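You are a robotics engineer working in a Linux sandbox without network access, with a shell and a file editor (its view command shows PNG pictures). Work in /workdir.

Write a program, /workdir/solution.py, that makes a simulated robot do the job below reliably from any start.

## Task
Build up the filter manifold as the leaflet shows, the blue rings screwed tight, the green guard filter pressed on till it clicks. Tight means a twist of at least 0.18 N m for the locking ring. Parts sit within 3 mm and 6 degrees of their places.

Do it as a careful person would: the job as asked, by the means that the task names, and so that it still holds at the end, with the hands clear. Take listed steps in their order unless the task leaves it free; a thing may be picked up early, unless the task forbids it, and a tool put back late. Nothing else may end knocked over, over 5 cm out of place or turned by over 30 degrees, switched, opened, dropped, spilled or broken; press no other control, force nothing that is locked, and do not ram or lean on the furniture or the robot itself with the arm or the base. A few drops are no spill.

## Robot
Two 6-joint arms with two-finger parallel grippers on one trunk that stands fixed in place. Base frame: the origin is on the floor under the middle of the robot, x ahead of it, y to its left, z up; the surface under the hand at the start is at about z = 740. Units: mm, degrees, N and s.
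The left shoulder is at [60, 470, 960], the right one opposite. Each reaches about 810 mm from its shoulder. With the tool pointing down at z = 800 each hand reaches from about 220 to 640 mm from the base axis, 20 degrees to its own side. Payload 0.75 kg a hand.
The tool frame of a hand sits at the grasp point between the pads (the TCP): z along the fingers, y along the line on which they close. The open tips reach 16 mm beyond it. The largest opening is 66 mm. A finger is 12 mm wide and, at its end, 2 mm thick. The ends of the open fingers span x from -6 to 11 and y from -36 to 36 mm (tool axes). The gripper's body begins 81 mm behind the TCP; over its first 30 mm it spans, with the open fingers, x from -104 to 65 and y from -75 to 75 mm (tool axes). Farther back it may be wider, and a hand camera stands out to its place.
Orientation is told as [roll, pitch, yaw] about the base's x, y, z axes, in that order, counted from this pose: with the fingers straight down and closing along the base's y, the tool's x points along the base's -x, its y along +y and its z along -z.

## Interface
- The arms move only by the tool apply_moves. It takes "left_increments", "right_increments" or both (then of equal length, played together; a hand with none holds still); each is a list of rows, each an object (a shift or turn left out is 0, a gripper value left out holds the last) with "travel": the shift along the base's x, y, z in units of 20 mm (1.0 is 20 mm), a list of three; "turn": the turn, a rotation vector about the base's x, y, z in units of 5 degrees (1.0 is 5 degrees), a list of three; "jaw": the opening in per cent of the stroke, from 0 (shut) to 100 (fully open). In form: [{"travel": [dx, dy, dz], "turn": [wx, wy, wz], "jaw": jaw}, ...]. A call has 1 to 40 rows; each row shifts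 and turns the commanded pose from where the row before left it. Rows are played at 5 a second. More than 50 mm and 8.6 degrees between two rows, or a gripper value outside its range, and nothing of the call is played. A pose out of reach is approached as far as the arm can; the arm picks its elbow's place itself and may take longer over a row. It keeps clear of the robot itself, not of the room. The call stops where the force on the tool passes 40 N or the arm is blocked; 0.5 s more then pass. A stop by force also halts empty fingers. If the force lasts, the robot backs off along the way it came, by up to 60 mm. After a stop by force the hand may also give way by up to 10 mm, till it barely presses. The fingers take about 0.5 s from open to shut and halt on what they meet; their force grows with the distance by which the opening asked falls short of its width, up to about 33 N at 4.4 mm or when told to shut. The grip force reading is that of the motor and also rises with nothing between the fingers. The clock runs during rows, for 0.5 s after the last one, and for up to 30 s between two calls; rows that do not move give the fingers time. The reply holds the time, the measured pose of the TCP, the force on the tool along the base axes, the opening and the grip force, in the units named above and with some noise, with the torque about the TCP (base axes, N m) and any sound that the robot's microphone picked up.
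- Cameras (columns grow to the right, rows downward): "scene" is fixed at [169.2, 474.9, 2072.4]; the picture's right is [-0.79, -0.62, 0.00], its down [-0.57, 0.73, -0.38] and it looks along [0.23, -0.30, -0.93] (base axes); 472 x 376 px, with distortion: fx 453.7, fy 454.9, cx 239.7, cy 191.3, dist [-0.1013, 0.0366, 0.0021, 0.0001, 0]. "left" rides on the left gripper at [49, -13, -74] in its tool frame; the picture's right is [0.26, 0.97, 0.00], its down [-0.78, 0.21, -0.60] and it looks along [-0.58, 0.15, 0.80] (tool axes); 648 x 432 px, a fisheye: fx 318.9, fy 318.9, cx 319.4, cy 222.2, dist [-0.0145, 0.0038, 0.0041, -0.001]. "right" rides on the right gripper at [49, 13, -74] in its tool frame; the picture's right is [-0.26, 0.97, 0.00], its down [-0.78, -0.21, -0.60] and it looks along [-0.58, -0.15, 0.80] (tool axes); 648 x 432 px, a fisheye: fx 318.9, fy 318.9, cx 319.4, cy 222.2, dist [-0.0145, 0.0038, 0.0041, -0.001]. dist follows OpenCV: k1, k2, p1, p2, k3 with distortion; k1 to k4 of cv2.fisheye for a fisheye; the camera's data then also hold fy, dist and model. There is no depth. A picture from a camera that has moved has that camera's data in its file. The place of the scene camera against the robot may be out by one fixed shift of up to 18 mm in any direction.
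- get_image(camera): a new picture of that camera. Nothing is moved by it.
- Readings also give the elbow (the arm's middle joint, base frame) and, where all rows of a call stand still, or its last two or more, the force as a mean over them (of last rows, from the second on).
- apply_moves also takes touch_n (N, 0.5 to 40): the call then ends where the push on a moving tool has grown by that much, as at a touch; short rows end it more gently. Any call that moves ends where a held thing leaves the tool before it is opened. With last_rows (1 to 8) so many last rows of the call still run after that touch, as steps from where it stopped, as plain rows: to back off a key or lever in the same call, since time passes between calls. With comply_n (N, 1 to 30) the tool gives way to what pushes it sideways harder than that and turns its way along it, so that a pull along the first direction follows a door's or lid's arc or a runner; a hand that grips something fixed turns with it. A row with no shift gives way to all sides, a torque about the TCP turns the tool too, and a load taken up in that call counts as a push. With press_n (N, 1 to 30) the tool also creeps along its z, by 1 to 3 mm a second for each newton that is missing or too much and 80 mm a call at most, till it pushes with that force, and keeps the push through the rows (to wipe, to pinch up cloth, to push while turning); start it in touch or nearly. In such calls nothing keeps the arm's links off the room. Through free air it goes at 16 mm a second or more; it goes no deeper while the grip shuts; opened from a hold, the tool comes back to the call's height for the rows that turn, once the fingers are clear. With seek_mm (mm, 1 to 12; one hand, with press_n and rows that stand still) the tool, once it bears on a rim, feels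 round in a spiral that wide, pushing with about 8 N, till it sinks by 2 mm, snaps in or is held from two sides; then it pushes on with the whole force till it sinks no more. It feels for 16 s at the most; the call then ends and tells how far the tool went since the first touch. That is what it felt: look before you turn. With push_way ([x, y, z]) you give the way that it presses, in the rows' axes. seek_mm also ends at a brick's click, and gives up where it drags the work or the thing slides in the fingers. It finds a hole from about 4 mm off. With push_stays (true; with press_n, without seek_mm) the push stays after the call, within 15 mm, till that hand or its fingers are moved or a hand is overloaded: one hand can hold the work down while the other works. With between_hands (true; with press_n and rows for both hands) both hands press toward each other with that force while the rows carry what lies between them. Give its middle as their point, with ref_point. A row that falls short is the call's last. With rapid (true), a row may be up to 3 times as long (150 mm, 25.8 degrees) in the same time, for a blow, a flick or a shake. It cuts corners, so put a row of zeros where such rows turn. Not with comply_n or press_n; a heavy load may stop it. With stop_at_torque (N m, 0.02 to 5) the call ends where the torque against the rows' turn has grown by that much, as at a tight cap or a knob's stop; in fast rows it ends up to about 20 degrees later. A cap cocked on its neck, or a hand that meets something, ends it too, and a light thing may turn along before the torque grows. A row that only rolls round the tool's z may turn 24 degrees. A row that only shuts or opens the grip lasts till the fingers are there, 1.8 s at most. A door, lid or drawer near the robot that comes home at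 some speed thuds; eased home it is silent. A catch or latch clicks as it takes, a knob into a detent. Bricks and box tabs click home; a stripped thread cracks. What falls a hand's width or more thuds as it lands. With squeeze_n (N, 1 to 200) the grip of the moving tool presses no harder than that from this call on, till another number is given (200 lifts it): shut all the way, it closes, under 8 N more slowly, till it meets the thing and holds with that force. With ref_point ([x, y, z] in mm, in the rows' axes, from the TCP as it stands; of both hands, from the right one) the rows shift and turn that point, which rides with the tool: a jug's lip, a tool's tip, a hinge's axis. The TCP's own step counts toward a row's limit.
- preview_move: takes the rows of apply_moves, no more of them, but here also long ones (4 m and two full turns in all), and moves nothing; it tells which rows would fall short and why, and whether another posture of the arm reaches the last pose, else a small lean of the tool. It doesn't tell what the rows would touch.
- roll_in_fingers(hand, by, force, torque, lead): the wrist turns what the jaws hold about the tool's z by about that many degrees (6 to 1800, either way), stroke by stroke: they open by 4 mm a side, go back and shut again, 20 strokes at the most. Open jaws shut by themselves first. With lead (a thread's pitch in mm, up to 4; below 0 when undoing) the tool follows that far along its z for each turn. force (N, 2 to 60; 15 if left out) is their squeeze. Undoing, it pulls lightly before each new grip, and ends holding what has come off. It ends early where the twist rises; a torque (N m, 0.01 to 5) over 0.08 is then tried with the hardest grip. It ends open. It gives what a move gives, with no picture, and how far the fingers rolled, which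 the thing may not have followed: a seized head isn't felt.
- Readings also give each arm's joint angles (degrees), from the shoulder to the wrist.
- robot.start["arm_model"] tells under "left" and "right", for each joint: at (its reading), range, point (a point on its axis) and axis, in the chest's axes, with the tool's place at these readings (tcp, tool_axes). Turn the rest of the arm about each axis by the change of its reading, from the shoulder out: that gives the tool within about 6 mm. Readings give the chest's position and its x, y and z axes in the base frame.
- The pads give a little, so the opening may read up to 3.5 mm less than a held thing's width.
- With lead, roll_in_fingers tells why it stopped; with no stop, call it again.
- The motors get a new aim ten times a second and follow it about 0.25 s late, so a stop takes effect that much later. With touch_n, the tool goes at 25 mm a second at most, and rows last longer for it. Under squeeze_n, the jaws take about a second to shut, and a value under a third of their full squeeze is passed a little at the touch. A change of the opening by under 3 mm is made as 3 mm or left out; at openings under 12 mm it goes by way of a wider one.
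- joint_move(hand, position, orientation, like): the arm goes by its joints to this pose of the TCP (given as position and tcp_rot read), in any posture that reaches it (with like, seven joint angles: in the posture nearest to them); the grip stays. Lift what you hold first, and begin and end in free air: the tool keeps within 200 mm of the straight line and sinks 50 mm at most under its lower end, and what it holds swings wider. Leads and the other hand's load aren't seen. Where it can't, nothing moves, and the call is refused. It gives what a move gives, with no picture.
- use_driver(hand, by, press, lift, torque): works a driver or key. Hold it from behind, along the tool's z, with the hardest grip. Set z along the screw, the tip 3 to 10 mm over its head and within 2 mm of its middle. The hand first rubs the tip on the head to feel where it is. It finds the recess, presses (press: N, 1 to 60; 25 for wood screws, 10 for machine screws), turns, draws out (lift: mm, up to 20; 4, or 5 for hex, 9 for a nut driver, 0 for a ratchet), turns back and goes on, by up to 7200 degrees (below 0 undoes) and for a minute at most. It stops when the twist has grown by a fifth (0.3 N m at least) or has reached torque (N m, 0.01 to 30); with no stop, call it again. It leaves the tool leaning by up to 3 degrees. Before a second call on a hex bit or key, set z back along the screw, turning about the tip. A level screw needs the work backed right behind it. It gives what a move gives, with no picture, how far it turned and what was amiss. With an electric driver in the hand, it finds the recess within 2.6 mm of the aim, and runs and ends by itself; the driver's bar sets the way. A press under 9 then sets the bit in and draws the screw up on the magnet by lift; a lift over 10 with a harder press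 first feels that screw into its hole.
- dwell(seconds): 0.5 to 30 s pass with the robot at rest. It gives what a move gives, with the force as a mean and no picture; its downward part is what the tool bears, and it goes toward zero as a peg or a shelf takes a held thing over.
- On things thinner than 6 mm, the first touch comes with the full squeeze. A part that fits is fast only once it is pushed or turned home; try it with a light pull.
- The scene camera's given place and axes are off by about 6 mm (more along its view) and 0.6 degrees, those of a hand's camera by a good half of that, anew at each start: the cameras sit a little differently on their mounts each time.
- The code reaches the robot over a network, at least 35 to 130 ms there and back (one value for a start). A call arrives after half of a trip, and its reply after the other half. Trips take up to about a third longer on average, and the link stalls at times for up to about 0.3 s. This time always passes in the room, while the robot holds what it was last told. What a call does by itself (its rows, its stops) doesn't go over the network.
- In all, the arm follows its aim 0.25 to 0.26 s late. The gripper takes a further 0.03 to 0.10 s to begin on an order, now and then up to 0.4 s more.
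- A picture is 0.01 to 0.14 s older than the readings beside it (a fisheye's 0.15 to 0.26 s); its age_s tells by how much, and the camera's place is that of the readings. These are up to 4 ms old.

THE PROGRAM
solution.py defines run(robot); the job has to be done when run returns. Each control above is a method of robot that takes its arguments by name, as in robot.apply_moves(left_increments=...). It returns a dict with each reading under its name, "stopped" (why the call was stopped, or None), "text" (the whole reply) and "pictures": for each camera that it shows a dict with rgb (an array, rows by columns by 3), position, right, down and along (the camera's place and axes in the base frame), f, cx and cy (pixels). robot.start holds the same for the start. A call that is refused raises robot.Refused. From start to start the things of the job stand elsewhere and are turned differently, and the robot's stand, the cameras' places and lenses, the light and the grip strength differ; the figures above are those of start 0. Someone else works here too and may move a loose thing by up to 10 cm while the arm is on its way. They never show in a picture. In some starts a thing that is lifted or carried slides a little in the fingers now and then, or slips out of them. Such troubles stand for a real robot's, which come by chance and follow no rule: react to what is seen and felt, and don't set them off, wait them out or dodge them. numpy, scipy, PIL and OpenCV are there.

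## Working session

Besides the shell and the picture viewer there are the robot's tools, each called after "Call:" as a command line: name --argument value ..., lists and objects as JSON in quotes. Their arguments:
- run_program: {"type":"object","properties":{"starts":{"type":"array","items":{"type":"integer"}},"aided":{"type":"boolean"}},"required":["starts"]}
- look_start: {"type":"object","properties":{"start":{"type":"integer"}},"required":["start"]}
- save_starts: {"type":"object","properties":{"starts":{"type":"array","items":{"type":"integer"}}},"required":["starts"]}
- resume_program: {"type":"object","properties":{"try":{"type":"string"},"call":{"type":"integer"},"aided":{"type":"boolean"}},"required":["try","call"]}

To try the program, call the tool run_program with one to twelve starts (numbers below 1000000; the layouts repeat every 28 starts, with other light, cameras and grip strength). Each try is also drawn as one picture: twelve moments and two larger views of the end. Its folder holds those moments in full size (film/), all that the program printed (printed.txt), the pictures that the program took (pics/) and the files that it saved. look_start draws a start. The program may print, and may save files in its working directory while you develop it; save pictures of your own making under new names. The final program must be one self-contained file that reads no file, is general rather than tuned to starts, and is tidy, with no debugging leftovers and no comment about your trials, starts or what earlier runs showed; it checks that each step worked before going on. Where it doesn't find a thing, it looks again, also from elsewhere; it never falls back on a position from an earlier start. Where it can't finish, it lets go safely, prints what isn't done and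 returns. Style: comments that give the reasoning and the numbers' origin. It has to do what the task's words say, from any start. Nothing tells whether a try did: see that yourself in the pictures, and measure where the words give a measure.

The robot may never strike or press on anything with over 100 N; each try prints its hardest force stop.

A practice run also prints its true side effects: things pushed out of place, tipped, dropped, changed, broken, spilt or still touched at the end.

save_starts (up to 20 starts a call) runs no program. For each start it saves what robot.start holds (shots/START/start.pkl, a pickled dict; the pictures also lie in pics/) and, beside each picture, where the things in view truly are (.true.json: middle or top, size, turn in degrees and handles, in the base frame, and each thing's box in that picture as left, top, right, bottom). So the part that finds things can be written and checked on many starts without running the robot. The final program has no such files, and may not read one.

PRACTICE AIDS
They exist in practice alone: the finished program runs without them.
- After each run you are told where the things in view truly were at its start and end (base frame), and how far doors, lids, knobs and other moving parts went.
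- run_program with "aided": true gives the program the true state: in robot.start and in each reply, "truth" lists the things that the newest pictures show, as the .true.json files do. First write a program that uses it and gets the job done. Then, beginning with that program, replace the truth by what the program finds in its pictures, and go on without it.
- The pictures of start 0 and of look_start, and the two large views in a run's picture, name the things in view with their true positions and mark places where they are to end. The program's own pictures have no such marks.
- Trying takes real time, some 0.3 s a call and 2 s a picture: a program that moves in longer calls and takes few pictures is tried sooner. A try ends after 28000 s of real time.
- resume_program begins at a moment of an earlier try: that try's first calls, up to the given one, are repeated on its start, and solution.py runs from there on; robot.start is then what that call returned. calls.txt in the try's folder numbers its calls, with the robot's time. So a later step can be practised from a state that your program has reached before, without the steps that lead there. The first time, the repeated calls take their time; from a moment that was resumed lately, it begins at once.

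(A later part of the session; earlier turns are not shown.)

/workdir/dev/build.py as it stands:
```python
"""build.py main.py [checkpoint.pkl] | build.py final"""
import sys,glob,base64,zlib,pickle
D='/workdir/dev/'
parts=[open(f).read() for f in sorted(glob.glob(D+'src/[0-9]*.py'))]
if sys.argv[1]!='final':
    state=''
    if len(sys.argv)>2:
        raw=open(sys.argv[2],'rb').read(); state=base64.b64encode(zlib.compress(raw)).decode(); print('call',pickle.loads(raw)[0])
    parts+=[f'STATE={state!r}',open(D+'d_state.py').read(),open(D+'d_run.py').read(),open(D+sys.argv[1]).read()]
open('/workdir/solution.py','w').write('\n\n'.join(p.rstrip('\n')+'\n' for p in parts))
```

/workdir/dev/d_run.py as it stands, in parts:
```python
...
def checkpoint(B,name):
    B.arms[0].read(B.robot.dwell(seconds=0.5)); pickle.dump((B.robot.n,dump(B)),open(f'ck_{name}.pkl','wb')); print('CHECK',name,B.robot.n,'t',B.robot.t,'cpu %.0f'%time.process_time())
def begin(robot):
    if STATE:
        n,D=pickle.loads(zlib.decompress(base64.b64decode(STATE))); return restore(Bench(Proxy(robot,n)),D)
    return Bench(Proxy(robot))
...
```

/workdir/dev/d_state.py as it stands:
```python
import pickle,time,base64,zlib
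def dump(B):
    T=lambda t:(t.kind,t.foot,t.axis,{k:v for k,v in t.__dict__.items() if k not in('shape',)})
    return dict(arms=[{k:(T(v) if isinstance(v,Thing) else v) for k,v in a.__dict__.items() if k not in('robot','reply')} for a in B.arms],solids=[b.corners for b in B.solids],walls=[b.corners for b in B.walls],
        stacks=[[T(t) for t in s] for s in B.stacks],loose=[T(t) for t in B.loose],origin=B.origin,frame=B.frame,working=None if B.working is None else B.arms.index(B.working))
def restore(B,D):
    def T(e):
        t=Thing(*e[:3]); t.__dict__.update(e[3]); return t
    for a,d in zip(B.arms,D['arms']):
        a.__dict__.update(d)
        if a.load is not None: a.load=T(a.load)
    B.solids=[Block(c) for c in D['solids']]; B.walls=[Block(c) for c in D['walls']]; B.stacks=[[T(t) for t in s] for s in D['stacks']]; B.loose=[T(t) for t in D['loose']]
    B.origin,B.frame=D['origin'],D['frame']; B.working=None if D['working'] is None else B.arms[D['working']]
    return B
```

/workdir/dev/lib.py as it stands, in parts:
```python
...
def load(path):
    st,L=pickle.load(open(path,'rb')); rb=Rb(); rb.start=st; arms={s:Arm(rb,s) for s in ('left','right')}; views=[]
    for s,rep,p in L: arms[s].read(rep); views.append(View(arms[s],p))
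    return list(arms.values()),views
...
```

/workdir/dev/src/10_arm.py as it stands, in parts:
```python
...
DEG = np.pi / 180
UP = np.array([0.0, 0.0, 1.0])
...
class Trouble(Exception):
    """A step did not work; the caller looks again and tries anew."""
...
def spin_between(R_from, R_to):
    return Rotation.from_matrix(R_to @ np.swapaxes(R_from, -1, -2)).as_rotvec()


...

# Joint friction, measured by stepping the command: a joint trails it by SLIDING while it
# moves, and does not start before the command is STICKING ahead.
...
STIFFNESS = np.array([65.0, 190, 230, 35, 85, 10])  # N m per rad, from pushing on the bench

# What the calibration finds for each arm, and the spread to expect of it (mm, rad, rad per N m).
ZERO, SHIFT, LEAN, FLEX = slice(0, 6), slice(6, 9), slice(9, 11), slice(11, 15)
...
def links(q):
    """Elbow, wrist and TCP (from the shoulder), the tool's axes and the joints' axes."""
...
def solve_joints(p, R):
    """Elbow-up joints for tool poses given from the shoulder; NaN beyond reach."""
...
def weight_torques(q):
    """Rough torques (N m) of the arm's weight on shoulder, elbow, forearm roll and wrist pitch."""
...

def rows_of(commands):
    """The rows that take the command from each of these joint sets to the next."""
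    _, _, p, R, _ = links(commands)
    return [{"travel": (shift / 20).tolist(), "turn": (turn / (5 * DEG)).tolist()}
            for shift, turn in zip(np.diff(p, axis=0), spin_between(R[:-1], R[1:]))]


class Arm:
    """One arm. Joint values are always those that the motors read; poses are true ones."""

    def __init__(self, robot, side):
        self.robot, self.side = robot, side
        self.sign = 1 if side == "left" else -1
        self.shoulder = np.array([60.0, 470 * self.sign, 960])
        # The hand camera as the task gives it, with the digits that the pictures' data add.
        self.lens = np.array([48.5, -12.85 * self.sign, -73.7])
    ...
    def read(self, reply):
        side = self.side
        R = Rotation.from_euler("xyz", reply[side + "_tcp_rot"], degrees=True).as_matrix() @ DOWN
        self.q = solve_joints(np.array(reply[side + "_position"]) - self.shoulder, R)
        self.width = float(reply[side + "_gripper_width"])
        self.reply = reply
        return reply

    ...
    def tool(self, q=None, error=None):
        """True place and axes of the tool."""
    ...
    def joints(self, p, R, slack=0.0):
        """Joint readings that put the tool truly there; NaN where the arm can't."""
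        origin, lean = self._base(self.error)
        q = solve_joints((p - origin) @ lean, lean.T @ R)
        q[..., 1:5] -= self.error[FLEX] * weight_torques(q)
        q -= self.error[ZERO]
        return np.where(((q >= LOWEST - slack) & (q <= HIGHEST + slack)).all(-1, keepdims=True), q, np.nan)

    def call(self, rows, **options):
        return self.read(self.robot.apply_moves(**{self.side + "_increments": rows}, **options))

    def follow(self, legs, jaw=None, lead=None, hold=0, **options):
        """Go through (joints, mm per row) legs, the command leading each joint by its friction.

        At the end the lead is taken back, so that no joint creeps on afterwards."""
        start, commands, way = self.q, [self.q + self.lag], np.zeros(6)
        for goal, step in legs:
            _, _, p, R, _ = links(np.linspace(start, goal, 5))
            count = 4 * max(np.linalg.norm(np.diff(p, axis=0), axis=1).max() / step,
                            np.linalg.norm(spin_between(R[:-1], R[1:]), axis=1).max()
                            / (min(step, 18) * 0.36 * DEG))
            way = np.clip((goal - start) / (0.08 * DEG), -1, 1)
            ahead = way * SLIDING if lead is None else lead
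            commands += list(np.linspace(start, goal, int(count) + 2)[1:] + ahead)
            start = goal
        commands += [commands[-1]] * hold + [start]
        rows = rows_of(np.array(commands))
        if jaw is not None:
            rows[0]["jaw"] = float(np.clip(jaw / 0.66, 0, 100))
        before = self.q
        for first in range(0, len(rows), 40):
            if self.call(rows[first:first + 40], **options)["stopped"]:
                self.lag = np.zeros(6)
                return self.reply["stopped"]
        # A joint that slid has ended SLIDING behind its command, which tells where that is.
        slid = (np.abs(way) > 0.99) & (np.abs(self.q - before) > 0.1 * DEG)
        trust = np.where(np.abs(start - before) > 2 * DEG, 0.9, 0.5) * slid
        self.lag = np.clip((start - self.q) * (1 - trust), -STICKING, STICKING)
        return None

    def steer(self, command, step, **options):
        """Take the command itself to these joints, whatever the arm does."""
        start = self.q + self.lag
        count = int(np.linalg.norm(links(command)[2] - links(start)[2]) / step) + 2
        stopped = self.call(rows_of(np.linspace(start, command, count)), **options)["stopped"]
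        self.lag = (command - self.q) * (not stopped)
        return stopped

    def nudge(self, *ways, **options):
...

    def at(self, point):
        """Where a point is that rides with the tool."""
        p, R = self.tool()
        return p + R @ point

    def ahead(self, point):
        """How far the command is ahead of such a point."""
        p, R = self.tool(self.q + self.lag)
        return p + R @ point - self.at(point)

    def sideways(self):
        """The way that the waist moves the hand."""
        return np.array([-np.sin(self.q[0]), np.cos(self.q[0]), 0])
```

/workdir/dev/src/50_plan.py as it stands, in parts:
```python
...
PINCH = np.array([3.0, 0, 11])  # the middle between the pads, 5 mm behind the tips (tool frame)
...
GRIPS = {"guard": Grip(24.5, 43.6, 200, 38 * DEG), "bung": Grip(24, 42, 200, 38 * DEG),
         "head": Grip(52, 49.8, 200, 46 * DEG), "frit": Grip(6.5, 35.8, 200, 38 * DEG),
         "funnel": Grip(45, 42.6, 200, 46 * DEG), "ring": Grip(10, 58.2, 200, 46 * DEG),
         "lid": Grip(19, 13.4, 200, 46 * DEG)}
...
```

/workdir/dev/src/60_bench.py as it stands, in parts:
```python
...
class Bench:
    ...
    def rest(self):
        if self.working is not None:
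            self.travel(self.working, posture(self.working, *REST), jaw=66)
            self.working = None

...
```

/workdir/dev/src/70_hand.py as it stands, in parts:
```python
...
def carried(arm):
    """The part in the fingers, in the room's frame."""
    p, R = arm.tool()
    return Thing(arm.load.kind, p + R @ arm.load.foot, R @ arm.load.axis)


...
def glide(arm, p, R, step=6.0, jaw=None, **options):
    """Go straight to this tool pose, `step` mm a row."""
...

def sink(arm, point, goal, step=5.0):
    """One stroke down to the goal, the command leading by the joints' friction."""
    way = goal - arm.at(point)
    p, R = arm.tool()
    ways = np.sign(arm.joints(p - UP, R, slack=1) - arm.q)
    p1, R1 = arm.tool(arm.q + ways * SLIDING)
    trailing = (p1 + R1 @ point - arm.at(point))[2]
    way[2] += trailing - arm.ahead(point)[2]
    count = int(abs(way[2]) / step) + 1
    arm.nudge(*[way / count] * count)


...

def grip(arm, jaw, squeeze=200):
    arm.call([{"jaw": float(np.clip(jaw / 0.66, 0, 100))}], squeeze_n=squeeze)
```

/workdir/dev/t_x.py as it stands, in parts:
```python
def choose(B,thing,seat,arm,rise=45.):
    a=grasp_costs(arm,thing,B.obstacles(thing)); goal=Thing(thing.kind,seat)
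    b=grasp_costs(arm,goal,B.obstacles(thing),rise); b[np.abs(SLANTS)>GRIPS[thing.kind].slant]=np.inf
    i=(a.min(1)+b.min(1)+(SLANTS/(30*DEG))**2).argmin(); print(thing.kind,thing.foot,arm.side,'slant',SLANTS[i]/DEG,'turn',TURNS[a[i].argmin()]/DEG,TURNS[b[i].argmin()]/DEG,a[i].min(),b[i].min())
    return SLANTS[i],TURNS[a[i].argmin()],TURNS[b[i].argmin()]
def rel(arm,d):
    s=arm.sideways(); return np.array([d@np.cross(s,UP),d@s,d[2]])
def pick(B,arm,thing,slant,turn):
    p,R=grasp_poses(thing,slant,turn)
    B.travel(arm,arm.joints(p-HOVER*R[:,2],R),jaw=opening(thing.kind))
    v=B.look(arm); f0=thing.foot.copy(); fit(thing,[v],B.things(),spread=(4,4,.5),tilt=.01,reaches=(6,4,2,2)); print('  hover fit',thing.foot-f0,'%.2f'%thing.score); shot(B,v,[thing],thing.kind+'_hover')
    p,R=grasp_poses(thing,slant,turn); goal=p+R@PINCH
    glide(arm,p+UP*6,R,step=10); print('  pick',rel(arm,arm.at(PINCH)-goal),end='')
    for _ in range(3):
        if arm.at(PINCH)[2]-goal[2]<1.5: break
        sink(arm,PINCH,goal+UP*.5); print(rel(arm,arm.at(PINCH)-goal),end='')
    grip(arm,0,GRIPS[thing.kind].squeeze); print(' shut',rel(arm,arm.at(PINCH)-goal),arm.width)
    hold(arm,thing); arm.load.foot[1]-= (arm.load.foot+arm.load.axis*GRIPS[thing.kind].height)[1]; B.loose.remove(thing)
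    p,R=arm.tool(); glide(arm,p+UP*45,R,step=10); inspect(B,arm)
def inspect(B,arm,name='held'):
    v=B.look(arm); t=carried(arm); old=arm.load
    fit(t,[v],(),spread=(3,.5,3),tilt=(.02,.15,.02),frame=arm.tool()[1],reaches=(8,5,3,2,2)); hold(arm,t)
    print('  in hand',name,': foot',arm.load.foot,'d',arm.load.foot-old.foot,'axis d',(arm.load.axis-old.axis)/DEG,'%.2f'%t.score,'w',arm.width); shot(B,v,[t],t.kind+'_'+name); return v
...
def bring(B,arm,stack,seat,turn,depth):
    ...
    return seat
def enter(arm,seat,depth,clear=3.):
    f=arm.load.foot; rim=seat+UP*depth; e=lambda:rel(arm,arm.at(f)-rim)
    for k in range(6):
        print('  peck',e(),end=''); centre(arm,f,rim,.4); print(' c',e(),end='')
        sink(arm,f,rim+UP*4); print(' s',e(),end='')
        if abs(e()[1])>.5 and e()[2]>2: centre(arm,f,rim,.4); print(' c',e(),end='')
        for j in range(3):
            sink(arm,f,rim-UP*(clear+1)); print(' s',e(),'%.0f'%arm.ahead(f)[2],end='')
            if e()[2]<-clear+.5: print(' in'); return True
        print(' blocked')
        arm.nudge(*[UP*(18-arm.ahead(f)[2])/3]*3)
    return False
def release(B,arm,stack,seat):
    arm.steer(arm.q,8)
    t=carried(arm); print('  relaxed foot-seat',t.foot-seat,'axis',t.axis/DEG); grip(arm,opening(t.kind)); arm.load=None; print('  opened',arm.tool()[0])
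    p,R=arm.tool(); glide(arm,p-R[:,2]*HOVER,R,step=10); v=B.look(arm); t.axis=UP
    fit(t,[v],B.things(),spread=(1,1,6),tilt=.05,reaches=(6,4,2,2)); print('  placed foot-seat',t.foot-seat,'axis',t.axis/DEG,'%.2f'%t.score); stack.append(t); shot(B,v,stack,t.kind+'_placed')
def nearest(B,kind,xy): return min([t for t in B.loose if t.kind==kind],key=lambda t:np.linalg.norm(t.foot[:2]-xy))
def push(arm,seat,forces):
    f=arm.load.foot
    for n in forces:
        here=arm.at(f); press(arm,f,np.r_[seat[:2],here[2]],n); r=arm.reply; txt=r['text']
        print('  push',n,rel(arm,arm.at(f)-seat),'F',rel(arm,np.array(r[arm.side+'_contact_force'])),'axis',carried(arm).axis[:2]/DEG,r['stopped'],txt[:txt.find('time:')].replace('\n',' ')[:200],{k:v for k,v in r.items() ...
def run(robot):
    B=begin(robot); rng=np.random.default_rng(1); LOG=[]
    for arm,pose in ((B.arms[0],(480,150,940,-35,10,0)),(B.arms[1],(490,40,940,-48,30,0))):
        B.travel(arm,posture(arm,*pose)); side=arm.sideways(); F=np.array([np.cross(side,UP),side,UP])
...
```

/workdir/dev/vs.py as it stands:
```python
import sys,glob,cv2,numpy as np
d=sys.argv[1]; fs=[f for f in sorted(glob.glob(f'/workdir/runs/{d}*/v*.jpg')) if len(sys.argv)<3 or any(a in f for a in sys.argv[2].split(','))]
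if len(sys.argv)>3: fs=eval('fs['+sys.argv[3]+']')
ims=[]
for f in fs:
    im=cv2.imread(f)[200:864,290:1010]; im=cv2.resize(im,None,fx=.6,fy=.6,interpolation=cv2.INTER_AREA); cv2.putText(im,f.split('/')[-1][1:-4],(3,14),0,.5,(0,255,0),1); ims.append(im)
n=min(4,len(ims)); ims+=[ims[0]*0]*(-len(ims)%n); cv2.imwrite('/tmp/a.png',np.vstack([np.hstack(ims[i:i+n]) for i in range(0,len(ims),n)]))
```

Call:
resume_program --try "012_start0" --call 52

```text
start 0: the program ran to its end; ended at 467 s after 183 calls; force stops 0; side effects: none; picture: runs/025_start0/film.png
truly, at the start (base frame, mm): rubber bung middle [670.0, 311.0, 754.0], turned 127.0 degrees; filter head middle [770.0, 306.0, 773.0], turned -19.0 degrees; frit disc middle [364.0, 165.0, 757.0], turned -90.0 degrees; filter funnel middle [615.0, -9.0, 771.0], turned 128.0 degrees; funnel lid middle [534.0, -273.0, 752.0], turned -50.0 degrees; rubber bung middle [523.0, 434.0, 754.0], turned -124.0 degrees; filter head middle [528.0, 48.0, 773.0], turned 162.0 degrees; frit disc middle [364.0, 95.0, 757.0], turned -90.0 degrees; filter funnel middle [502.0, -143.0, 771.0], turned 122.0 degrees; funnel lid middle [375.0, -168.0, 752.0], turned -68.0 degrees; rubber bung middle [346.0, 271.0, 754.0], turned -153.0 degrees; filter head middle [596.0, 177.0, 779.0], turned -140.0 degrees; frit disc middle [364.0, 25.0, 757.0], turned -90.0 degrees; filter funnel middle [361.0, -78.0, 771.0], turned 122.0 degrees; funnel lid middle [391.0, -267.0, 752.0], turned -102.0 degrees; locking ring middle [430.0, 322.0, 748.0], turned 24.0 degrees
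truly, at the end (base frame, mm): rubber bung middle [670.0, 311.0, 754.0], turned 127.0 degrees; filter head middle [770.0, 306.0, 773.0], turned -19.0 degrees; frit disc middle [364.0, 165.0, 757.0], turned -90.0 degrees; filter funnel middle [615.0, -9.0, 771.0], turned 128.0 degrees; rubber bung middle [523.0, 434.0, 754.0], turned -124.0 degrees; filter head middle [528.0, 48.0, 773.0], turned 162.0 degrees; frit disc middle [364.0, 95.0, 757.0], turned -90.0 degrees; filter funnel middle [502.0, -143.0, 771.0], turned 122.0 degrees; funnel lid middle [375.0, -168.0, 752.0], turned -68.0 degrees; rubber bung middle [346.0, 271.0, 754.0], turned -153.0 degrees; filter head middle [596.0, 177.0, 779.0], turned -140.0 degrees; frit disc middle [364.0, 25.0, 757.0], turned -90.0 degrees; filter funnel middle [361.0, -78.0, 771.0], turned 122.0 degrees; funnel lid middle [391.0, -267.0, 752.0], turned -102.0 degrees; locking ring middle [430.0, 322.0, 748.0], turned 24.0 degrees; locking ring middle [326.0, 365.0, 748.0], turned 142.0 degrees
none mean [0.8 0.5 5.2] trend [-0.04, -0.09, 0.07] sd [0.58, 0.66, 1.02]
a4 mean [-0.6  1.   1.8] trend [0.07, -0.11, 0.17] sd [0.71, 0.62, 1.66]
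a6 mean [-0.5  0.7  1.1] trend [-0.1, -0.04, 0.16] sd [0.55, 0.82, 1.01]
b6 mean [-0.2  0.8  1.8] trend [-0.01, -0.02, 0.15] sd [0.71, 0.56, 1.41]
c6 mean [-0.2  0.1  2.1] trend [0.04, 0.01, 0.08] sd [0.68, 0.77, 1.49]
a10 mean [-0.7  0.3  1.1] trend [0.0, 0.08, 0.34] sd [0.8, 0.58, 2.08]
none mean [ 2.1 -3.5  4.4] trend [-0.01, -0.1, -0.15] sd [0.86, 0.86, 1.45]
a4 mean [ 1.3 -2.4  0.8] trend [-0.07, 0.04, -0.01] sd [0.7, 0.56, 1.67]
a6 mean [ 1.3 -3.   0.5] trend [0.06, 0.12, 0.18] sd [0.68, 0.48, 1.36]
b6 mean [ 1.4 -2.3  1.5] trend [-0.14, -0.05, 0.09] sd [0.53, 0.5, 1.39]
c6 mean [ 1.3 -2.5  0.3] trend [-0.12, -0.01, 0.02] sd [1.01, 1.03, 1.9]
a10 mean [ 1.3 -3.   0.2] trend [-0.03, 0.0, 0.07] sd [0.67, 0.58, 1.87]
```

```bash
cd /workdir/dev; cat > /tmp/a.py <<'EOF'
exec(open('/workdir/dev/lib.py').read())
L=[l for l in pickle.load(open('/workdir/runs/021_start0/id.pkl','rb')) if len(l[0])<10]
C=np.array([l[0][-1] for l in L]); Q=np.array([l[2] for l in L]); F=np.array([l[4] for l in L]); T=np.array([l[5] for l in L])
e,w,p,R,ax=links(Q); o=np.stack([0*e,0*e,e,w,w,w],1); tau=-((np.cross((p[:,None]-o)/1000,F[:,None])+T[:,None])*ax).sum(2)
lag=C-Q
print('F sd',F.std(0),'T sd',T.std(0))
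for j in range(6):
    X=np.c_[lag,np.ones(len(lag))]; wv=np.linalg.lstsq(X,tau[:,j],rcond=None)[0]; print(j,wv,'res',(tau[:,j]-X@wv).std().round(2),'of',tau[:,j].std().round(2), 'corr',np.corrcoef(lag[:,j],tau[:,j])[0,1].round(2))
print(np.corrcoef(tau.T))
EOF
python3 /tmp/a.py
```

```text
F sd [5.88 4.67 2.62] T sd [0.14 0.16 0.03]
0 [18.48  1.25  6.41 -5.55 -0.12 -3.11  0.16] res 0.28 of 0.29 corr 0.17
1 [ 19.99  68.87 125.34 -22.36  70.17  -0.34   0.63] res 0.54 of 1.25 corr 0.66
2 [ 30.86 -55.28 203.59 -63.15 180.63  -3.51  -0.36] res 1.11 of 1.97 corr 0.61
3 [10.26  1.27  0.57 12.55 -1.22  4.21  0.04] res 0.1 of 0.11 corr 0.21
4 [ 16.94 -68.36 112.77 -34.54 122.67  -4.82  -0.56] res 0.6 of 1.42 corr 0.16
5 [ 0.99  0.25  0.43  7.97  0.54  3.72 -0.02] res 0.04 of 0.04 corr 0.05
[[ 1.    0.19  0.17  0.7   0.11 -0.09]
 [ 0.19  1.    0.32  0.08 -0.01 -0.02]
 [ 0.17  0.32  1.   -0.05  0.94 -0.03]
 [ 0.7   0.08 -0.05  1.   -0.09  0.57]
 [ 0.11 -0.01  0.94 -0.09  1.   -0.03]
 [-0.09 -0.02 -0.03  0.57 -0.03  1.  ]]
```

```bash
cd /workdir; python3 - <<'EOF'
s=open('dev/src/10_arm.py').read()
a=s.index('# Joint friction'); b=s.index('# What the calibration')
s=s[:a]+'''STIFFNESS = np.array([65.0, 250, 230, 35, 85, 10])  # N m per rad, from pushing on the bench

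'''+s[b:]
a=s.index('def rows_of'); b=s.index('class Arm')
s=s[:a]+'''def friction(q):
    """How far each joint trails its command while it slides, measured by stepping the command.

    The shoulder's gear binds the more, the more weight it bears."""
    return np.array([0.09, 0.15 + 0.078 * abs(weight_torques(q)[0]), 0.42, 0.22, 0.2, 0.08]) * DEG


'''+s[b:]
a=s.index('    def call(self'); b=s.index('    def at(self')
s=s[:a]+'''    def call(self, rows, **options):
        return self.read(self.robot.apply_moves(**{self.side + "_increments": rows}, **options))

    def play(self, commands, turning=True, jaw=None, **options):
        """Take the command through these joint sets, one a row; gives why it stopped, if it did."""
        _, _, p, R, _ = links(np.array([self.q + self.lag, *commands]))
        # The robot rounds each row's shift to 0.1 mm; rounding the sum keeps that from adding up.
        rows = [{"travel": (shift / 20).tolist()} for shift in np.diff(np.round(p - p[0], 1), axis=0)]
        for row, turn in zip(rows, spin_between(R[:-1], R[1:]) if turning else ()):
            row["turn"] = (turn / (5 * DEG)).tolist()
        if jaw is not None:
            rows[0]["jaw"] = float(np.clip(jaw / 0.66, 0, 100))
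        for first in range(0, len(rows), 40):
            stopped = self.call(rows[first:first + 40], **options)["stopped"]
            self.lag = (commands[-1] - self.q) * (not stopped)  # a stop sets the command back
            if stopped:
                return stopped
        return None

    def follow(self, legs, jaw=None, **options):
        """Go through (joints, mm per row) legs, the command leading each joint by its friction.

        At the end the lead is taken back, so that no joint creeps on afterwards."""
        before, start, commands = self.q, self.q, []
        for goal, step in legs:
            _, _, p, R, _ = links(np.linspace(start, goal, 5))
            count = 4 * max(np.linalg.norm(np.diff(p, axis=0), axis=1).max() / step,
                            np.linalg.norm(spin_between(R[:-1], R[1:]), axis=1).max()
                            / (min(step, 18) * 0.36 * DEG))
            lead = np.clip((goal - start) / (0.1 * DEG), -1, 1) * friction(goal)
            commands += list(np.linspace(start, goal, int(count) + 2)[1:] + lead)
            slid, start = np.abs(goal - start) > 1.2 * DEG, goal
        stopped = self.play(commands + [commands[-1]] * 2 + [start], jaw=jaw, **options)
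        # The arm sags by up to 14 mm, so the command is best known from where the joints that
        # slid have come to rest.
        self.lag = np.clip(self.lag * ~slid, -friction(self.q), friction(self.q))
        return stopped

    def nudge(self, *ways):
        """Shift the command by these ways, one a row, without turning it.

        A call that turns puts the tool off by 0.15 degrees, a millimetre at the tips."""
        _, _, p, R, _ = links(self.q + self.lag)
        slopes = self.tool(solve_joints(p + np.eye(3), R))[0] - self.tool(solve_joints(p, R))[0]
        commands = solve_joints(p + np.cumsum(ways, 0) @ np.linalg.inv(slopes), R)
        if not np.isfinite(commands).all():
            raise Trouble("out of the %s arm's reach" % self.side)
        return self.play(commands, turning=False)

    def aim(self, command, step):
        """Take the command itself to these joints, whatever the arm does."""
        start = self.q + self.lag
        count = int(np.linalg.norm(links(command)[2] - links(start)[2]) / step) + 2
        return self.play(np.linspace(start, command, count)[1:])

'''+s[b:]
open('dev/src/10_arm.py','w').write(s)
s=open('dev/src/70_hand.py').read()
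a=s.index('def sink'); b=s.index('def grip')
s=s[:a]+'''def trailing(arm, point):
    """How far the command has to be below a point of the tool before that sinks."""
    p, R = arm.tool()
    p1, R1 = arm.tool(arm.q + np.sign(arm.joints(p - UP, R, slack=1) - arm.q) * friction(arm.q))
    return (p + R @ point - p1 - R1 @ point)[2]


def press(arm, point, goal, R, force):
    """Push straight down at the goal: each joint is told to go as much further as it will yield."""
    q = arm.joints(goal - R @ point, R, slack=1)
    p1, R1 = arm.tool(q + np.eye(6) * 1e-4)
    torques = -force * (p1 + R1 @ point - goal)[:, 2] / 1e-4 / 1000
    return arm.aim(q + torques / STIFFNESS + np.clip(torques / 1.0, -1, 1) * friction(q), 4)


'''+s[b:]
open('dev/src/70_hand.py','w').write(s)
s=open('dev/x_common.py').read()
a=s.index("    glide(arm,p+UP*6,R"); b=s.index("    grip(arm,0,GRIPS")
s=s[:a]+'''    glide(arm,p+UP*5,R,step=10); print('  pick',rel(arm,arm.at(PINCH)-goal),end='')
    for k in range(6):
        off=goal-arm.at(PINCH)
        if off[2]>-1.2: break
        arm.nudge(off*(.6,.6,0)+UP*min(-1,.7*off[2]-(trailing(arm,PINCH)+arm.ahead(PINCH)[2])*(k==0))); print(rel(arm,arm.at(PINCH)-goal),end='')
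'''+s[b:]
a=s.index("def enter"); b=s.index("def release")
s=s[:a]+'''def enter(arm,seat,depth,clear=3.,tol=.6):
    f=arm.load.foot; rim=seat+UP*depth; e=lambda:rel(arm,arm.at(f)-rim)
    say=lambda t:print(f' {t}{e()}{arm.ahead(f)[2]:.0f}',end='')
    say('start'); arm.nudge(*[UP*(-trailing(arm,f)-arm.ahead(f)[2]-2)/2]*2); say('d')
    for k in range(25):
        off=rim-arm.at(f); good=np.linalg.norm(off[:2])<tol
        if off[2]>-3.5 and (good or off[2]>-1): break
        s=arm.sideways(); r=np.cross(s,UP)
        arm.nudge(sum(.7*(off@w)*w*(abs(off@w)>.3) for w in (s,r))-UP*np.clip(-off[2]-3,0,3)); say('')
    free=-trailing(arm,f); print('\\n   through',end='')
    for k in range(12):
        arm.nudge(-UP*2); say('')
        if e()[2]<-clear: print(' in'); return True
        if arm.ahead(f)[2]<free-5: break
    print('\\n   spiral',end=''); c=np.zeros(3); off=(rim-arm.at(f))*(1,1,0)
    for k in range(24):
        a=k*np.pi/2.6; n=off+(1.5+.25*k)*np.array([np.cos(a),np.sin(a),0]); arm.nudge(n-c); c=n; say('')
        if e()[2]<-clear: arm.nudge(off-c); print(' in'); return True
    print(' blocked'); return False
'''+s[b:]
s=s.replace("arm.steer(arm.q,8)","arm.aim(arm.q,8)")
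a=s.index("def push")
s=s[:a]+'''def push(arm,seat,forces):
    f=arm.load.foot; R=arm.tool()[1]; xy=arm.at(f)[:2]
    for n in forces:
        here=arm.at(f); press(arm,f,np.r_[xy,max(seat[2],here[2]-10)],R,n); r=arm.reply; txt=r['text']
        print('  push',n,rel(arm,arm.at(f)-seat),'F',rel(arm,np.array(r[arm.side+'_contact_force'])),'axis',rel(arm,carried(arm).axis)[:2]/DEG,txt[:txt.find('time:')].replace('\\n',' ')[:100],{k:v for k,v in r.items() if not k.startswith(('left','right','chest','text','time','pictures','stop','truth'))})
        if r['stopped']: break
'''
open('dev/x_common.py','w').write(s)
EOF
cat > /tmp/x.py <<'EOF'
def run(robot):
    B=begin(robot); L,Rt=B.arms
    g=nearest(B,'guard',(0,0)); st=B.stacks[3]; seat=st[0].foot+UP*45.2
    s,t1,t2=choose(B,g,seat,Rt); pick(B,Rt,g,s,t1); seat=bring(B,Rt,st,seat,t2,12.3); checkpoint(B,'guard_over')
    if enter(Rt,seat,12.3): push(Rt,seat,(0,0,3,6,9,12,15,18,21,24,27,30))
    inspect(B,Rt,'pushed'); release(B,Rt,st,seat)
    b=nearest(B,'bung',(346,271)); st=B.stacks[1]; seat=st[0].foot+UP*46
    GRIPS['bung']=GRIPS['bung']._replace(squeeze=12,height=25)
    s,t1,t2=choose(B,b,seat,L); pick(B,L,b,s,t1); seat=bring(B,L,st,seat,t2,15.3)
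    if enter(L,seat,15.3,tol=1.2): push(L,seat,(0,0,3,6,9,12,15,18,21))
    inspect(B,L,'pushed'); release(B,L,st,seat); st[1].foot=seat.copy(); st[1].axis=UP; checkpoint(B,'bung')
    b=nearest(B,'head',(528,48)); seat=st[1].foot+UP*(28-30)
    s,t1,t2=choose(B,b,seat,L); pick(B,L,b,s,t1); seat=bring(B,L,st,seat,t2,30)
    if enter(L,seat,30): push(L,seat,(0,0,0,3,6,9,12,15,18,21))
    inspect(B,L,'pushed'); release(B,L,st,seat); checkpoint(B,'head')
EOF
cat dev/x_common.py /tmp/x.py > dev/t_x.py; python3 dev/build.py t_x.py runs/012_start0/ck_survey.pkl
```

```text
call 52
```

Call:
resume_program --try "012_start0" --call 52

```text
start 0: the program ran to its end; ended at 253 s after 106 calls; force stops 1, the hardest at 40 N; side effects: none; picture: runs/026_start0/film.png
truly, at the start (base frame, mm): rubber bung middle [670.0, 311.0, 754.0], turned 127.0 degrees; filter head middle [770.0, 306.0, 773.0], turned -19.0 degrees; frit disc middle [364.0, 165.0, 757.0], turned -90.0 degrees; filter funnel middle [615.0, -9.0, 771.0], turned 128.0 degrees; funnel lid middle [534.0, -273.0, 752.0], turned -50.0 degrees; rubber bung middle [523.0, 434.0, 754.0], turned -124.0 degrees; filter head middle [528.0, 48.0, 773.0], turned 162.0 degrees; frit disc middle [364.0, 95.0, 757.0], turned -90.0 degrees; filter funnel middle [502.0, -143.0, 771.0], turned 122.0 degrees; funnel lid middle [375.0, -168.0, 752.0], turned -68.0 degrees; rubber bung middle [346.0, 271.0, 754.0], turned -153.0 degrees; filter head middle [596.0, 177.0, 779.0], turned -140.0 degrees; frit disc middle [364.0, 25.0, 757.0], turned -90.0 degrees; filter funnel middle [361.0, -78.0, 771.0], turned 122.0 degrees; funnel lid middle [391.0, -267.0, 752.0], turned -102.0 degrees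; locking ring middle [430.0, 322.0, 748.0], turned 24.0 degrees
truly, at the end (base frame, mm): rubber bung middle [670.0, 311.0, 754.0], turned 127.0 degrees; filter head middle [770.0, 306.0, 773.0], turned -19.0 degrees; filter funnel middle [615.0, -9.0, 771.0], turned 128.0 degrees; funnel lid middle [534.0, -273.0, 752.0], turned -50.0 degrees; rubber bung middle [523.0, 434.0, 754.0], turned -124.0 degrees; filter head middle [488.0, 96.0, 817.0], turned 159.0 degrees; frit disc middle [364.0, 95.0, 757.0], turned -90.0 degrees; filter funnel middle [502.0, -143.0, 771.0], turned 122.0 degrees; funnel lid middle [375.0, -168.0, 752.0], turned -68.0 degrees; rubber bung middle [488.0, 95.0, 800.0], turned -168.0 degrees; filter head middle [596.0, 177.0, 779.0], turned -140.0 degrees; frit disc middle [364.0, 25.0, 757.0], turned -90.0 degrees; filter funnel middle [361.0, -78.0, 771.0], turned 122.0 degrees; funnel lid middle [391.0, -267.0, 752.0], turned -102.0 degrees; locking ring middle [430.0, 322.0, 748.0], turned 24.0 degrees; locking ring middle [326.0, 365.0, 748.0], turned 142.0 degrees
0.9 -1.2]-10 [-0.5 -0.9 -2.1]-11 [ 0.2 -1.  -2.5]-13 [ 0.1 -0.7 -2.6]-14 [ 0.8 -0.9 -4.2]-15 in
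  push 0 [ 2.  -1.2 10.4] F [ 7.8 -0.3  2.1] axis [-1.6  0.6]  {}
  push 0 [ 1.9 -1.2 10.3] F [2.9 0.7 1.5] axis [-1.6  0.5]  {}
  push 3 [ 0.2 -0.6  4.2] F [4.7 0.4 4.7] axis [-1.7  0.6]  {}
  push 6 [-0.1 -0.6  3.3] F [ 2.7 -1.2  6. ] axis [-1.7  0.5]  {}
  push 9 [ 0.1 -0.4  1.9] F [ 5.9 -0.   7.4] axis [-1.7  0.3]  {}
  push 12 [ 0.  -0.8 -0.1] F [16.  -1.6  9.3] axis [-1.7  0.3]  {}
  push 15 [-2.5 -0.2 -3.9] F [ 9.7 -1.6 10.6] axis [-1.   0.2]  {}
  push 18 [-3.2 -0.  -4.8] F [19.4 -1.9 15.5] axis [-1.   0.1]  {}
  push 21 [-4.2  0.  -5.6] F [ 8.5 -1.5 14.6] axis [-0.7  0.1]  {}
  in hand pushed : foot [ 4.5  0.4 37.7] d [-3.2  0.1  1.5] axis d [ 5.1 -0.5 -0.5] 0.27 w 41.6
  relaxed foot-seat [-11.8  13.  -27.8] axis [-1.8  1.2 57.3]
  opened [477.1 103.6 796. ]
  placed foot-seat [-11.2  12.1 -28.4] axis [-0.2  1.8 57.3] 0.13
CHECK bung 125 t 213.7 cpu 3
head [525.8  43.6 740.1] left slant 22.5 turn 315.0 315.0 1.9007419446896021 0.5051834805428193
  hover fit [ 0.5 -0.2  0.1] 0.78
  pick [-2.1 -0.1  1.8][ 0.1 -0.1 -3.2] shut [ 1.5 -0.1 -3. ] 48.8
  in hand held : foot [23.3  0.2 55.3] d [-0.2  0.3 -0.2] axis d [ 0.5 -0.  -0.2] 0.62 w 48.8
  in hand over : foot [23.6  0.4 55.3] d [ 0.2  0.2 -0. ] axis d [-0.1  0.   0. ] 0.61 w 48.8
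  target d [ 0.4  0.5 -0.2] 0.77
 start[-0.8  0.3 14.8]-0 d[ 1.6  0.2 11.9]-10 [ 1.4 -0.2  9.6]-11 [0.1 0.  6.2]-10 [0.1 0.4 2.9]-10
   through [ 0.3  0.1 -0.4]-9 [ 0.5  0.  -2.3]-9 [ 0.3  0.  -3.2]-10 in
  push 0 [ 2.4 -0.6 25.7] F [-2.4 -0.4  6.2] axis [-1.6 -0.1]  {}
  push 0 [ 2.3 -0.8 24.4] F [-0.8  0.1  4.5] axis [-1.7 -0.1]  {}
  push 0 [ 2.  -0.8 23.4] F [-0.8  0.8  4.9] axis [-1.8 -0.1]  {}
  push 3 [-1.6 -0.4 11.9] F [-0.3  0.2  3.2] axis [-1.2 -0.3]  {}
  push 6 [-1.9 -0.4  1. ] F [ 8.7 -0.1  8.3] axis [-1.1 -0.5]  {}
  push 9 [-1.7 -0.1  0.9] F [ 6.3 -1.5 12.4] axis [-1.2 -0.7]  {}
  push 12 [-1.7 -0.   0.8] F [ 1.  -1.4 13.6] axis [-1.1 -1. ]  {}
  push 15 [-1.6  0.1  0.8] F [ 7.9 -1.2 18.6] axis [-1.2 -1.2]  {}
  push 18 [-1.6  0.2  0.8] F [12.3 -2.1 20.6] axis [-1.2 -1.3]  {}
  push 21 [-1.7  0.5  0.7] F [15.6 -1.6 23.6] axis [-1.2 -1.5]  {}
  in hand pushed : foot [23.2  0.7 55.2] d [-0.4  0.2 -0. ] axis d [ 0.4  0.1 -0.1] 0.58 w 48.8
  relaxed foot-seat [-0.5  1.1  0.9] axis [-2.1 -0.  57.3]
  opened [485.6  92.2 844.9]
  placed foot-seat [-1.9 -0.1  0.3] axis [ 0.8 -0.2 57.3] 0.78
CHECK head 158 t 252.6 cpu 4
```

```bash
cd /workdir; cat runs/026_start0/printed.txt | sed 's/\[ */[/g; s/  */ /g' | head -48; python3 dev/vs.py 026 pushed,placed
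```

```text
guard [675.8 -225.8 740.1] right slant 29.999999999999996 turn 29.999999999999996 59.99999999999999 0.8519910668074506 0.8721039701652936
 hover fit [-0.6 0.7 -0.3] 0.78
 pick [-0.1 0.3 0.8] shut [-1.4 0.4 -1.4] 42.2
 in hand held : foot [13.6 -0.1 30.8] d [0.4 -0.2 -0.9] axis d [-0.7 -0.2 0.4] 0.61 w 42.2
 in hand over : foot [13.8 -0.2 30.5] d [0.2 -0.1 -0.4] axis d [-0. -0.1 0. ] 0.57 w 42.2
 target d [0.5 -0.2 -0. ] 0.72
CHECK guard_over 63 t 143.6 cpu 1
 start[-2.5 -1.9 13.7]-0 d[1.8 -3. 11.3]-10 [0.7 -3.1 9.2]-11 [-0.7 -0.1 5.2]-10 [-1.1 0.1 2.5]-10 [-2. 0.1 0.5]-8
 through [-1.2 0.3 -0.7]-8 [-0.8 0.1 -3.6]-8 in
 push 0 [-0.6 0.3 8.5] F [-5.3 -0.2 5.1] axis [-0.4 -0. ] {}
 push 0 [-0.6 0.3 8.4] F [-5.1 -0.6 4.7] axis [-0.4 -0. ] {}
 push 3 [-0.5 0.8 2.4] F [-0.6 -0.4 10. ] axis [-0.6 -0.3] {}
 push 6 [-0.4 0.7 2.3] F [6.2 -1.2 14.3] axis [-0.5 -0.5] {}
 push 9 [-0.4 0.8 2.2] F [7.4 -1.1 15. ] axis [-0.5 -0.8] {}
 push 12 [-0.6 1. 2.1] F [2.5 -0.5 18.4] axis [-0.5 -1. ] {}
 push 15 [-0.5 0.9 1.5] F [1. -0.5 20.9] axis [-0.5 -1. ] {'heard': 'snap'}
 push 18 [-0.5 0.9 1.3] F [9.4 -2.1 22.5] axis [-0.4 -1.1] {}
 push 21 [-0.5 1.1 1.3] F [11.1 -0.8 24.4] axis [-0.3 -1.3] {}
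 push 24 [-0.5 1.1 1.2] F [14.9 -1.3 25.2] axis [-0.3 -1.4] {}
 push 27 [-0.6 1.2 1. ] F [21.6 -1.6 29.7] axis [-0.2 -1.7] {}
 push 30 [-1. 1.2 1.3] F [-0.4 -0.4 0.6] axis [-0.3 -2. ] {}
 in hand pushed : foot [13.9 -0.3 30.2] d [0.1 -0.1 -0.2] axis d [-1. 1. 0.6] 0.55 w 42.2
 relaxed foot-seat [-1.4 -0.1 1.5] axis [0.8 -0.1 57.3]
 opened [482.1 -71.8 820. ]
 placed foot-seat [-0.8 -1.3 1.1] axis [0.3 0.1 57.3] 0.76
bung [346.6 270.1 739.9] left slant 7.499999999999999 turn 330.0 315.0 0.3870450995914668 0.8763103025489789
 hover fit [-0. 0.5 -0.1] 0.83
 pick [3.1 3. 8.3][5. 2.7 3.5][2.1 -0.6 1.2] shut [1.5 -1. -0.4] 39.0
 in hand held : foot [7.7 0.1 36.2] d [-0.4 -0.1 1.1] axis d [0.6 0.2 -0.1] 0.48 w 39.0
 in hand over : foot [7.8 0.2 36.2] d [0.1 0.1 -0. ] axis d [-0.1 -0.1 0. ] 0.51 w 39.0
 target d [-0.2 0.5 0.1] 0.51
 start[0.5 0.3 11.8]1 d[1. 0.3 4.3]-6 [1.1 0.3 4.1]-7 [1.9 0.2 4.1]-8 [-0.5 0.1 0.4]-5
 through [-0.4 -0.3 -0.3]-7 [-0.5 -0.8 -0.2]-9 [-0.4 -0.9 -1.2]-10 [-0.5 -0.9 -2.1]-11 [0.2 -1. -2.5]-13 [0.1 -0.7 -2.6]-14 [0.8 -0.9 -4.2]-15 in
 push 0 [2. -1.2 10.4] F [7.8 -0.3 2.1] axis [-1.6 0.6] {}
 push 0 [1.9 -1.2 10.3] F [2.9 0.7 1.5] axis [-1.6 0.5] {}
 push 3 [0.2 -0.6 4.2] F [4.7 0.4 4.7] axis [-1.7 0.6] {}
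 push 6 [-0.1 -0.6 3.3] F [2.7 -1.2 6. ] axis [-1.7 0.5] {}
 push 9 [0.1 -0.4 1.9] F [5.9 -0. 7.4] axis [-1.7 0.3] {}
 push 12 [0. -0.8 -0.1] F [16. -1.6 9.3] axis [-1.7 0.3] {}
 push 15 [-2.5 -0.2 -3.9] F [9.7 -1.6 10.6] axis [-1. 0.2] {}
 push 18 [-3.2 -0. -4.8] F [19.4 -1.9 15.5] axis [-1. 0.1] {}
 push 21 [-4.2 0. -5.6] F [8.5 -1.5 14.6] axis [-0.7 0.1] {}
 in hand pushed : foot [4.5 0.4 37.7] d [-3.2 0.1 1.5] axis d [5.1 -0.5 -0.5] 0.27 w 41.6
 relaxed foot-seat [-11.8 13. -27.8] axis [-1.8 1.2 57.3]
 opened [477.1 103.6 796. ]
 placed foot-seat [-11.2 12.1 -28.4] axis [-0.2 1.8 57.3] 0.13
CHECK bung 125 t 213.7 cpu 3
head [525.8 43.6 740.1] left slant 22.5 turn 315.0 315.0 1.9007419446896021 0.5051834805428193
```

View /tmp/a.png

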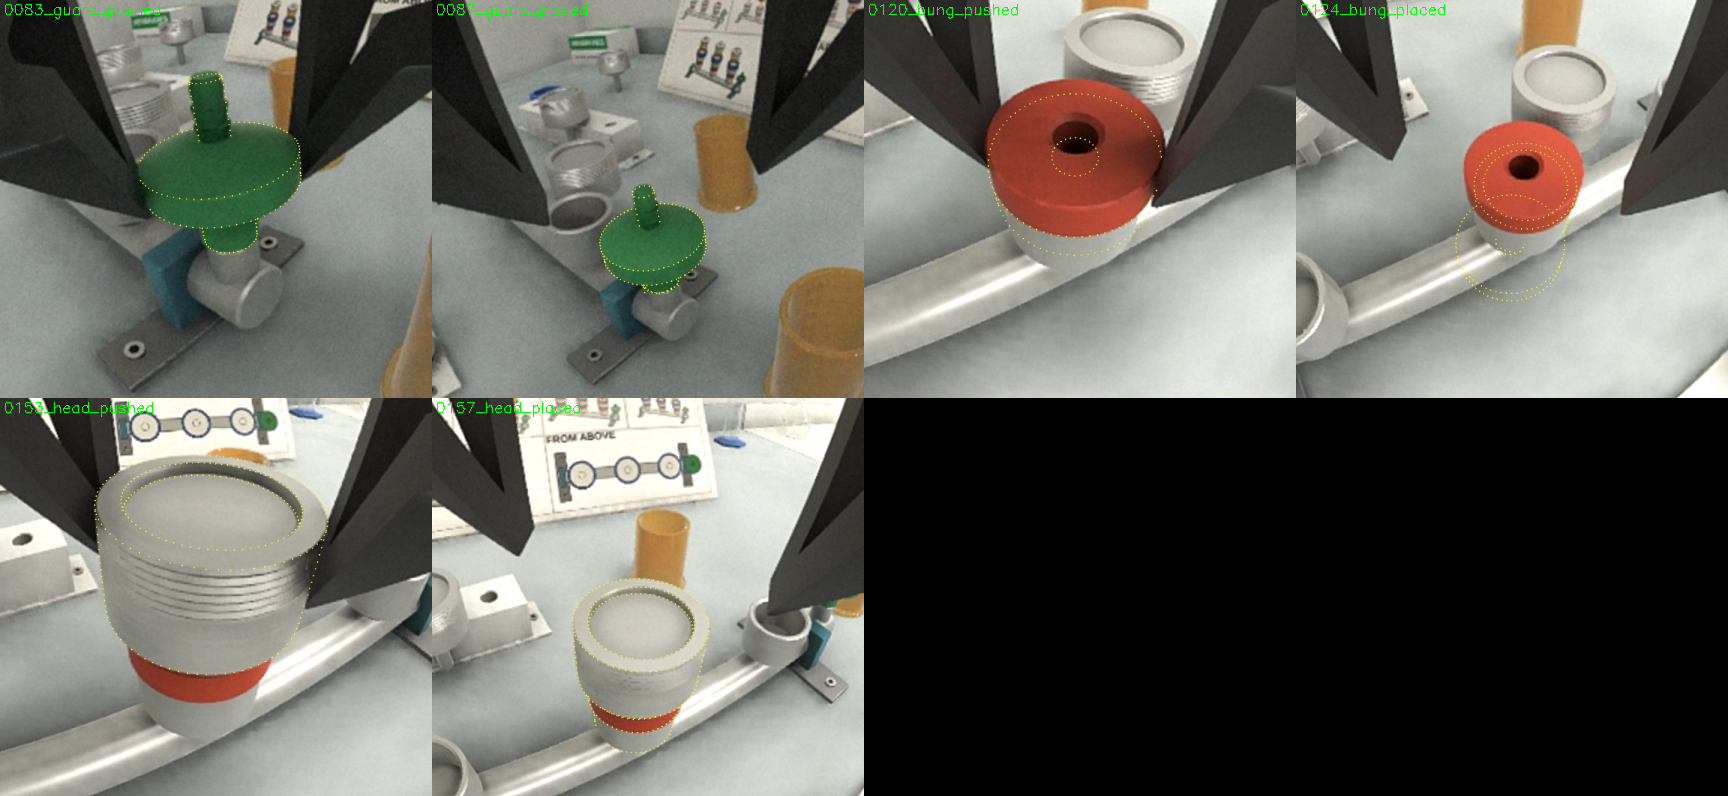

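```bash
cd /workdir
cat > /tmp/x.py <<'EOF'
def run(robot):
    B=begin(robot); L,Rt=B.arms; st=B.stacks[1]
    b=nearest(B,'frit',(364,95)); seat=st[2].foot+st[2].axis*62.5
    s,t1,t2=choose(B,b,seat,L); pick(B,L,b,s,t1); seat=bring(B,L,st,seat,t2,3.5)
    enter(L,seat,3.5,clear=1.0)
    inspect(B,L,'pushed'); release(B,L,st,seat); checkpoint(B,'frit')
    b=nearest(B,'funnel',(615,-9)); seat=st[2].foot+st[2].axis*66
    s,t1,t2=choose(B,b,seat,Rt); pick(B,Rt,b,s,t1); seat=bring(B,Rt,st,seat,t2,2.5)
    enter(Rt,seat,2.5,clear=1.5)
    inspect(B,Rt,'pushed'); release(B,Rt,st,seat); checkpoint(B,'funnel')
    b=nearest(B,'ring',(430,322)); seat=st[4].foot+UP*(2.5-14)
    s,t1,t2=choose(B,b,seat,L,75); pick(B,L,b,s,t1); seat=bring(B,L,st,seat,t2,73.5); checkpoint(B,'ring_over')
    if enter(L,seat,59.5,clear=4):
        f=L.load.foot
        for k in range(14):
            off=seat-L.at(f); L.nudge(off*(.3,.3,0)-UP*2.5,-UP*2.5); print(rel(L,L.at(f)-seat),'%.0f'%L.ahead(f)[2],end=' ')
            if L.ahead(f)[2]<-trailing(L,f)-6: break
    inspect(B,L,'down'); checkpoint(B,'ring_down')
EOF
sed -i 's/for k in range(24):/for k in range(24 if depth>4 else 0):/' dev/x_common.py
cat dev/x_common.py /tmp/x.py > dev/t_x.py; python3 dev/build.py t_x.py runs/026_start0/ck_head.pkl
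```

```text
call 158
```

Call:
resume_program --try "026_start0" --call 158

```text
start 0: the program crashed; ended at 265 s after 8 calls; force stops 1, the hardest at 40 N; side effects: mf frit1 is still touched; picture: runs/027_start0/film.png
truly, at the start (base frame, mm): rubber bung middle [670.0, 311.0, 754.0], turned 127.0 degrees; filter head middle [770.0, 306.0, 773.0], turned -19.0 degrees; frit disc middle [364.0, 165.0, 757.0], turned -90.0 degrees; filter funnel middle [615.0, -9.0, 771.0], turned 128.0 degrees; funnel lid middle [534.0, -273.0, 752.0], turned -50.0 degrees; rubber bung middle [523.0, 434.0, 754.0], turned -124.0 degrees; filter head middle [528.0, 48.0, 773.0], turned 162.0 degrees; frit disc middle [364.0, 95.0, 757.0], turned -90.0 degrees; filter funnel middle [502.0, -143.0, 771.0], turned 122.0 degrees; funnel lid middle [375.0, -168.0, 752.0], turned -68.0 degrees; rubber bung middle [346.0, 271.0, 754.0], turned -153.0 degrees; filter head middle [596.0, 177.0, 779.0], turned -140.0 degrees; frit disc middle [364.0, 25.0, 757.0], turned -90.0 degrees; filter funnel middle [361.0, -78.0, 771.0], turned 122.0 degrees; funnel lid middle [391.0, -267.0, 752.0], turned -102.0 degrees; locking ring middle [430.0, 322.0, 748.0], turned 24.0 degrees
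truly, at the end (base frame, mm): rubber bung middle [670.0, 311.0, 754.0], turned 127.0 degrees; filter head middle [770.0, 306.0, 773.0], turned -19.0 degrees; frit disc middle [364.0, 165.0, 757.0], turned -90.0 degrees; filter funnel middle [615.0, -9.0, 771.0], turned 128.0 degrees; funnel lid middle [534.0, -273.0, 752.0], turned -50.0 degrees; rubber bung middle [523.0, 434.0, 754.0], turned -124.0 degrees; filter head middle [528.0, 48.0, 773.0], turned 162.0 degrees; frit disc middle [366.0, 95.0, 800.0], turned -89.0 degrees; filter funnel middle [502.0, -143.0, 771.0], turned 122.0 degrees; funnel lid middle [375.0, -168.0, 752.0], turned -68.0 degrees; rubber bung middle [489.0, 95.0, 800.0], turned -178.0 degrees; filter head middle [596.0, 177.0, 779.0], turned -140.0 degrees; frit disc middle [364.0, 25.0, 757.0], turned -90.0 degrees; filter funnel middle [361.0, -78.0, 771.0], turned 122.0 degrees; funnel lid middle [391.0, -267.0, 752.0], turned -102.0 degrees; locking ring middle [430.0, 322.0, 748.0], turned 24.0 degrees
frit [362.7  92.7 753.7] left slant 7.499999999999999 turn 300.0 315.0 1.0651097839279295 5.187680288396948
  hover fit [ 0.2  0.3 -0.3] 0.71
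  pick [2.2 0.6 7.3][ 3.4  0.5 -0. ] shut [ 5.   0.6 -0.3] 34.4
  in hand held : foot [ 8.3  0.4 16.8] d [-0.4  0.4  0.4] axis d [ 2.   1.  -0.3] 0.60 w 34.4
Traceback (most recent call last):
  File "solution.py", line 1376, in run
    s,t1,t2=choose(B,b,seat,L); pick(B,L,b,s,t1); seat=bring(B,L,st,seat,t2,3.5)
                                                       ~~~~~^^^^^^^^^^^^^^^^^^^^
  File "solution.py", line 1337, in bring
    B.travel(arm,arm.joints(p+UP*(depth+28),R)); v=inspect(B,arm,'over')
    ~~~~~~~~^^^^^^^^^^^^^^^^^^^^^^^^^^^^^^^^^^^
  File "solution.py", line 1115, in travel
    if arm.follow([(q, 40) for q in way], jaw):
       ~~~~~~~~~~^^^^^^^^^^^^^^^^^^^^^^^^^^^^^
  File "solution.py", line 212, in follow
    stopped = self.play(commands + [commands[-1]] * 2 + [start], jaw=jaw, **options)
  File "solution.py", line 193, in play
    stopped = self.call(rows[first:first + 40], **options)["stopped"]
              ~~~~~~~~~^^^^^^^^^^^^^^^^^^^^^^^^^^^^^^^^^^^
  File "solution.py", line 181, in call
    return self.read(self.robot.apply_moves(**{self.side + "_increments": rows}, **options))
                     ~~~~~~~~~~~~~~~~~~~~~~^^^^^^^^^^^^^^^^^^^^^^^^^^^^^^^^^^^^^^^^^^^^^^^^
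  File "solution.py", line 1283, in g
    rep=f(**kw); s.n+=1; s.t=rep.get('time',s.t); return rep
Refused: row 1 steps farther than a row can; nothing moved
```

```bash
cd /workdir; cat runs/027_start0/printed.txt | sed 's/\[ */[/g; s/  */ /g' | head -14; python3 dev/vs.py 027 hover,target,pushed,placed,down
```

```text
frit [362.7 92.7 753.7] left slant 7.499999999999999 turn 300.0 315.0 1.0651097839279295 5.187680288396948
 hover fit [0.2 0.3 -0.3] 0.71
 pick [2.2 0.6 7.3][3.4 0.5 -0. ] shut [5. 0.6 -0.3] 34.4
 in hand held : foot [8.3 0.4 16.8] d [-0.4 0.4 0.4] axis d [2. 1. -0.3] 0.60 w 34.4
Traceback (most recent call last):
 File "solution.py", line 1376, in run
 s,t1,t2=choose(B,b,seat,L); pick(B,L,b,s,t1); seat=bring(B,L,st,seat,t2,3.5)
 ~~~~~^^^^^^^^^^^^^^^^^^^^
 File "solution.py", line 1337, in bring
 B.travel(arm,arm.joints(p+UP*(depth+28),R)); v=inspect(B,arm,'over')
```

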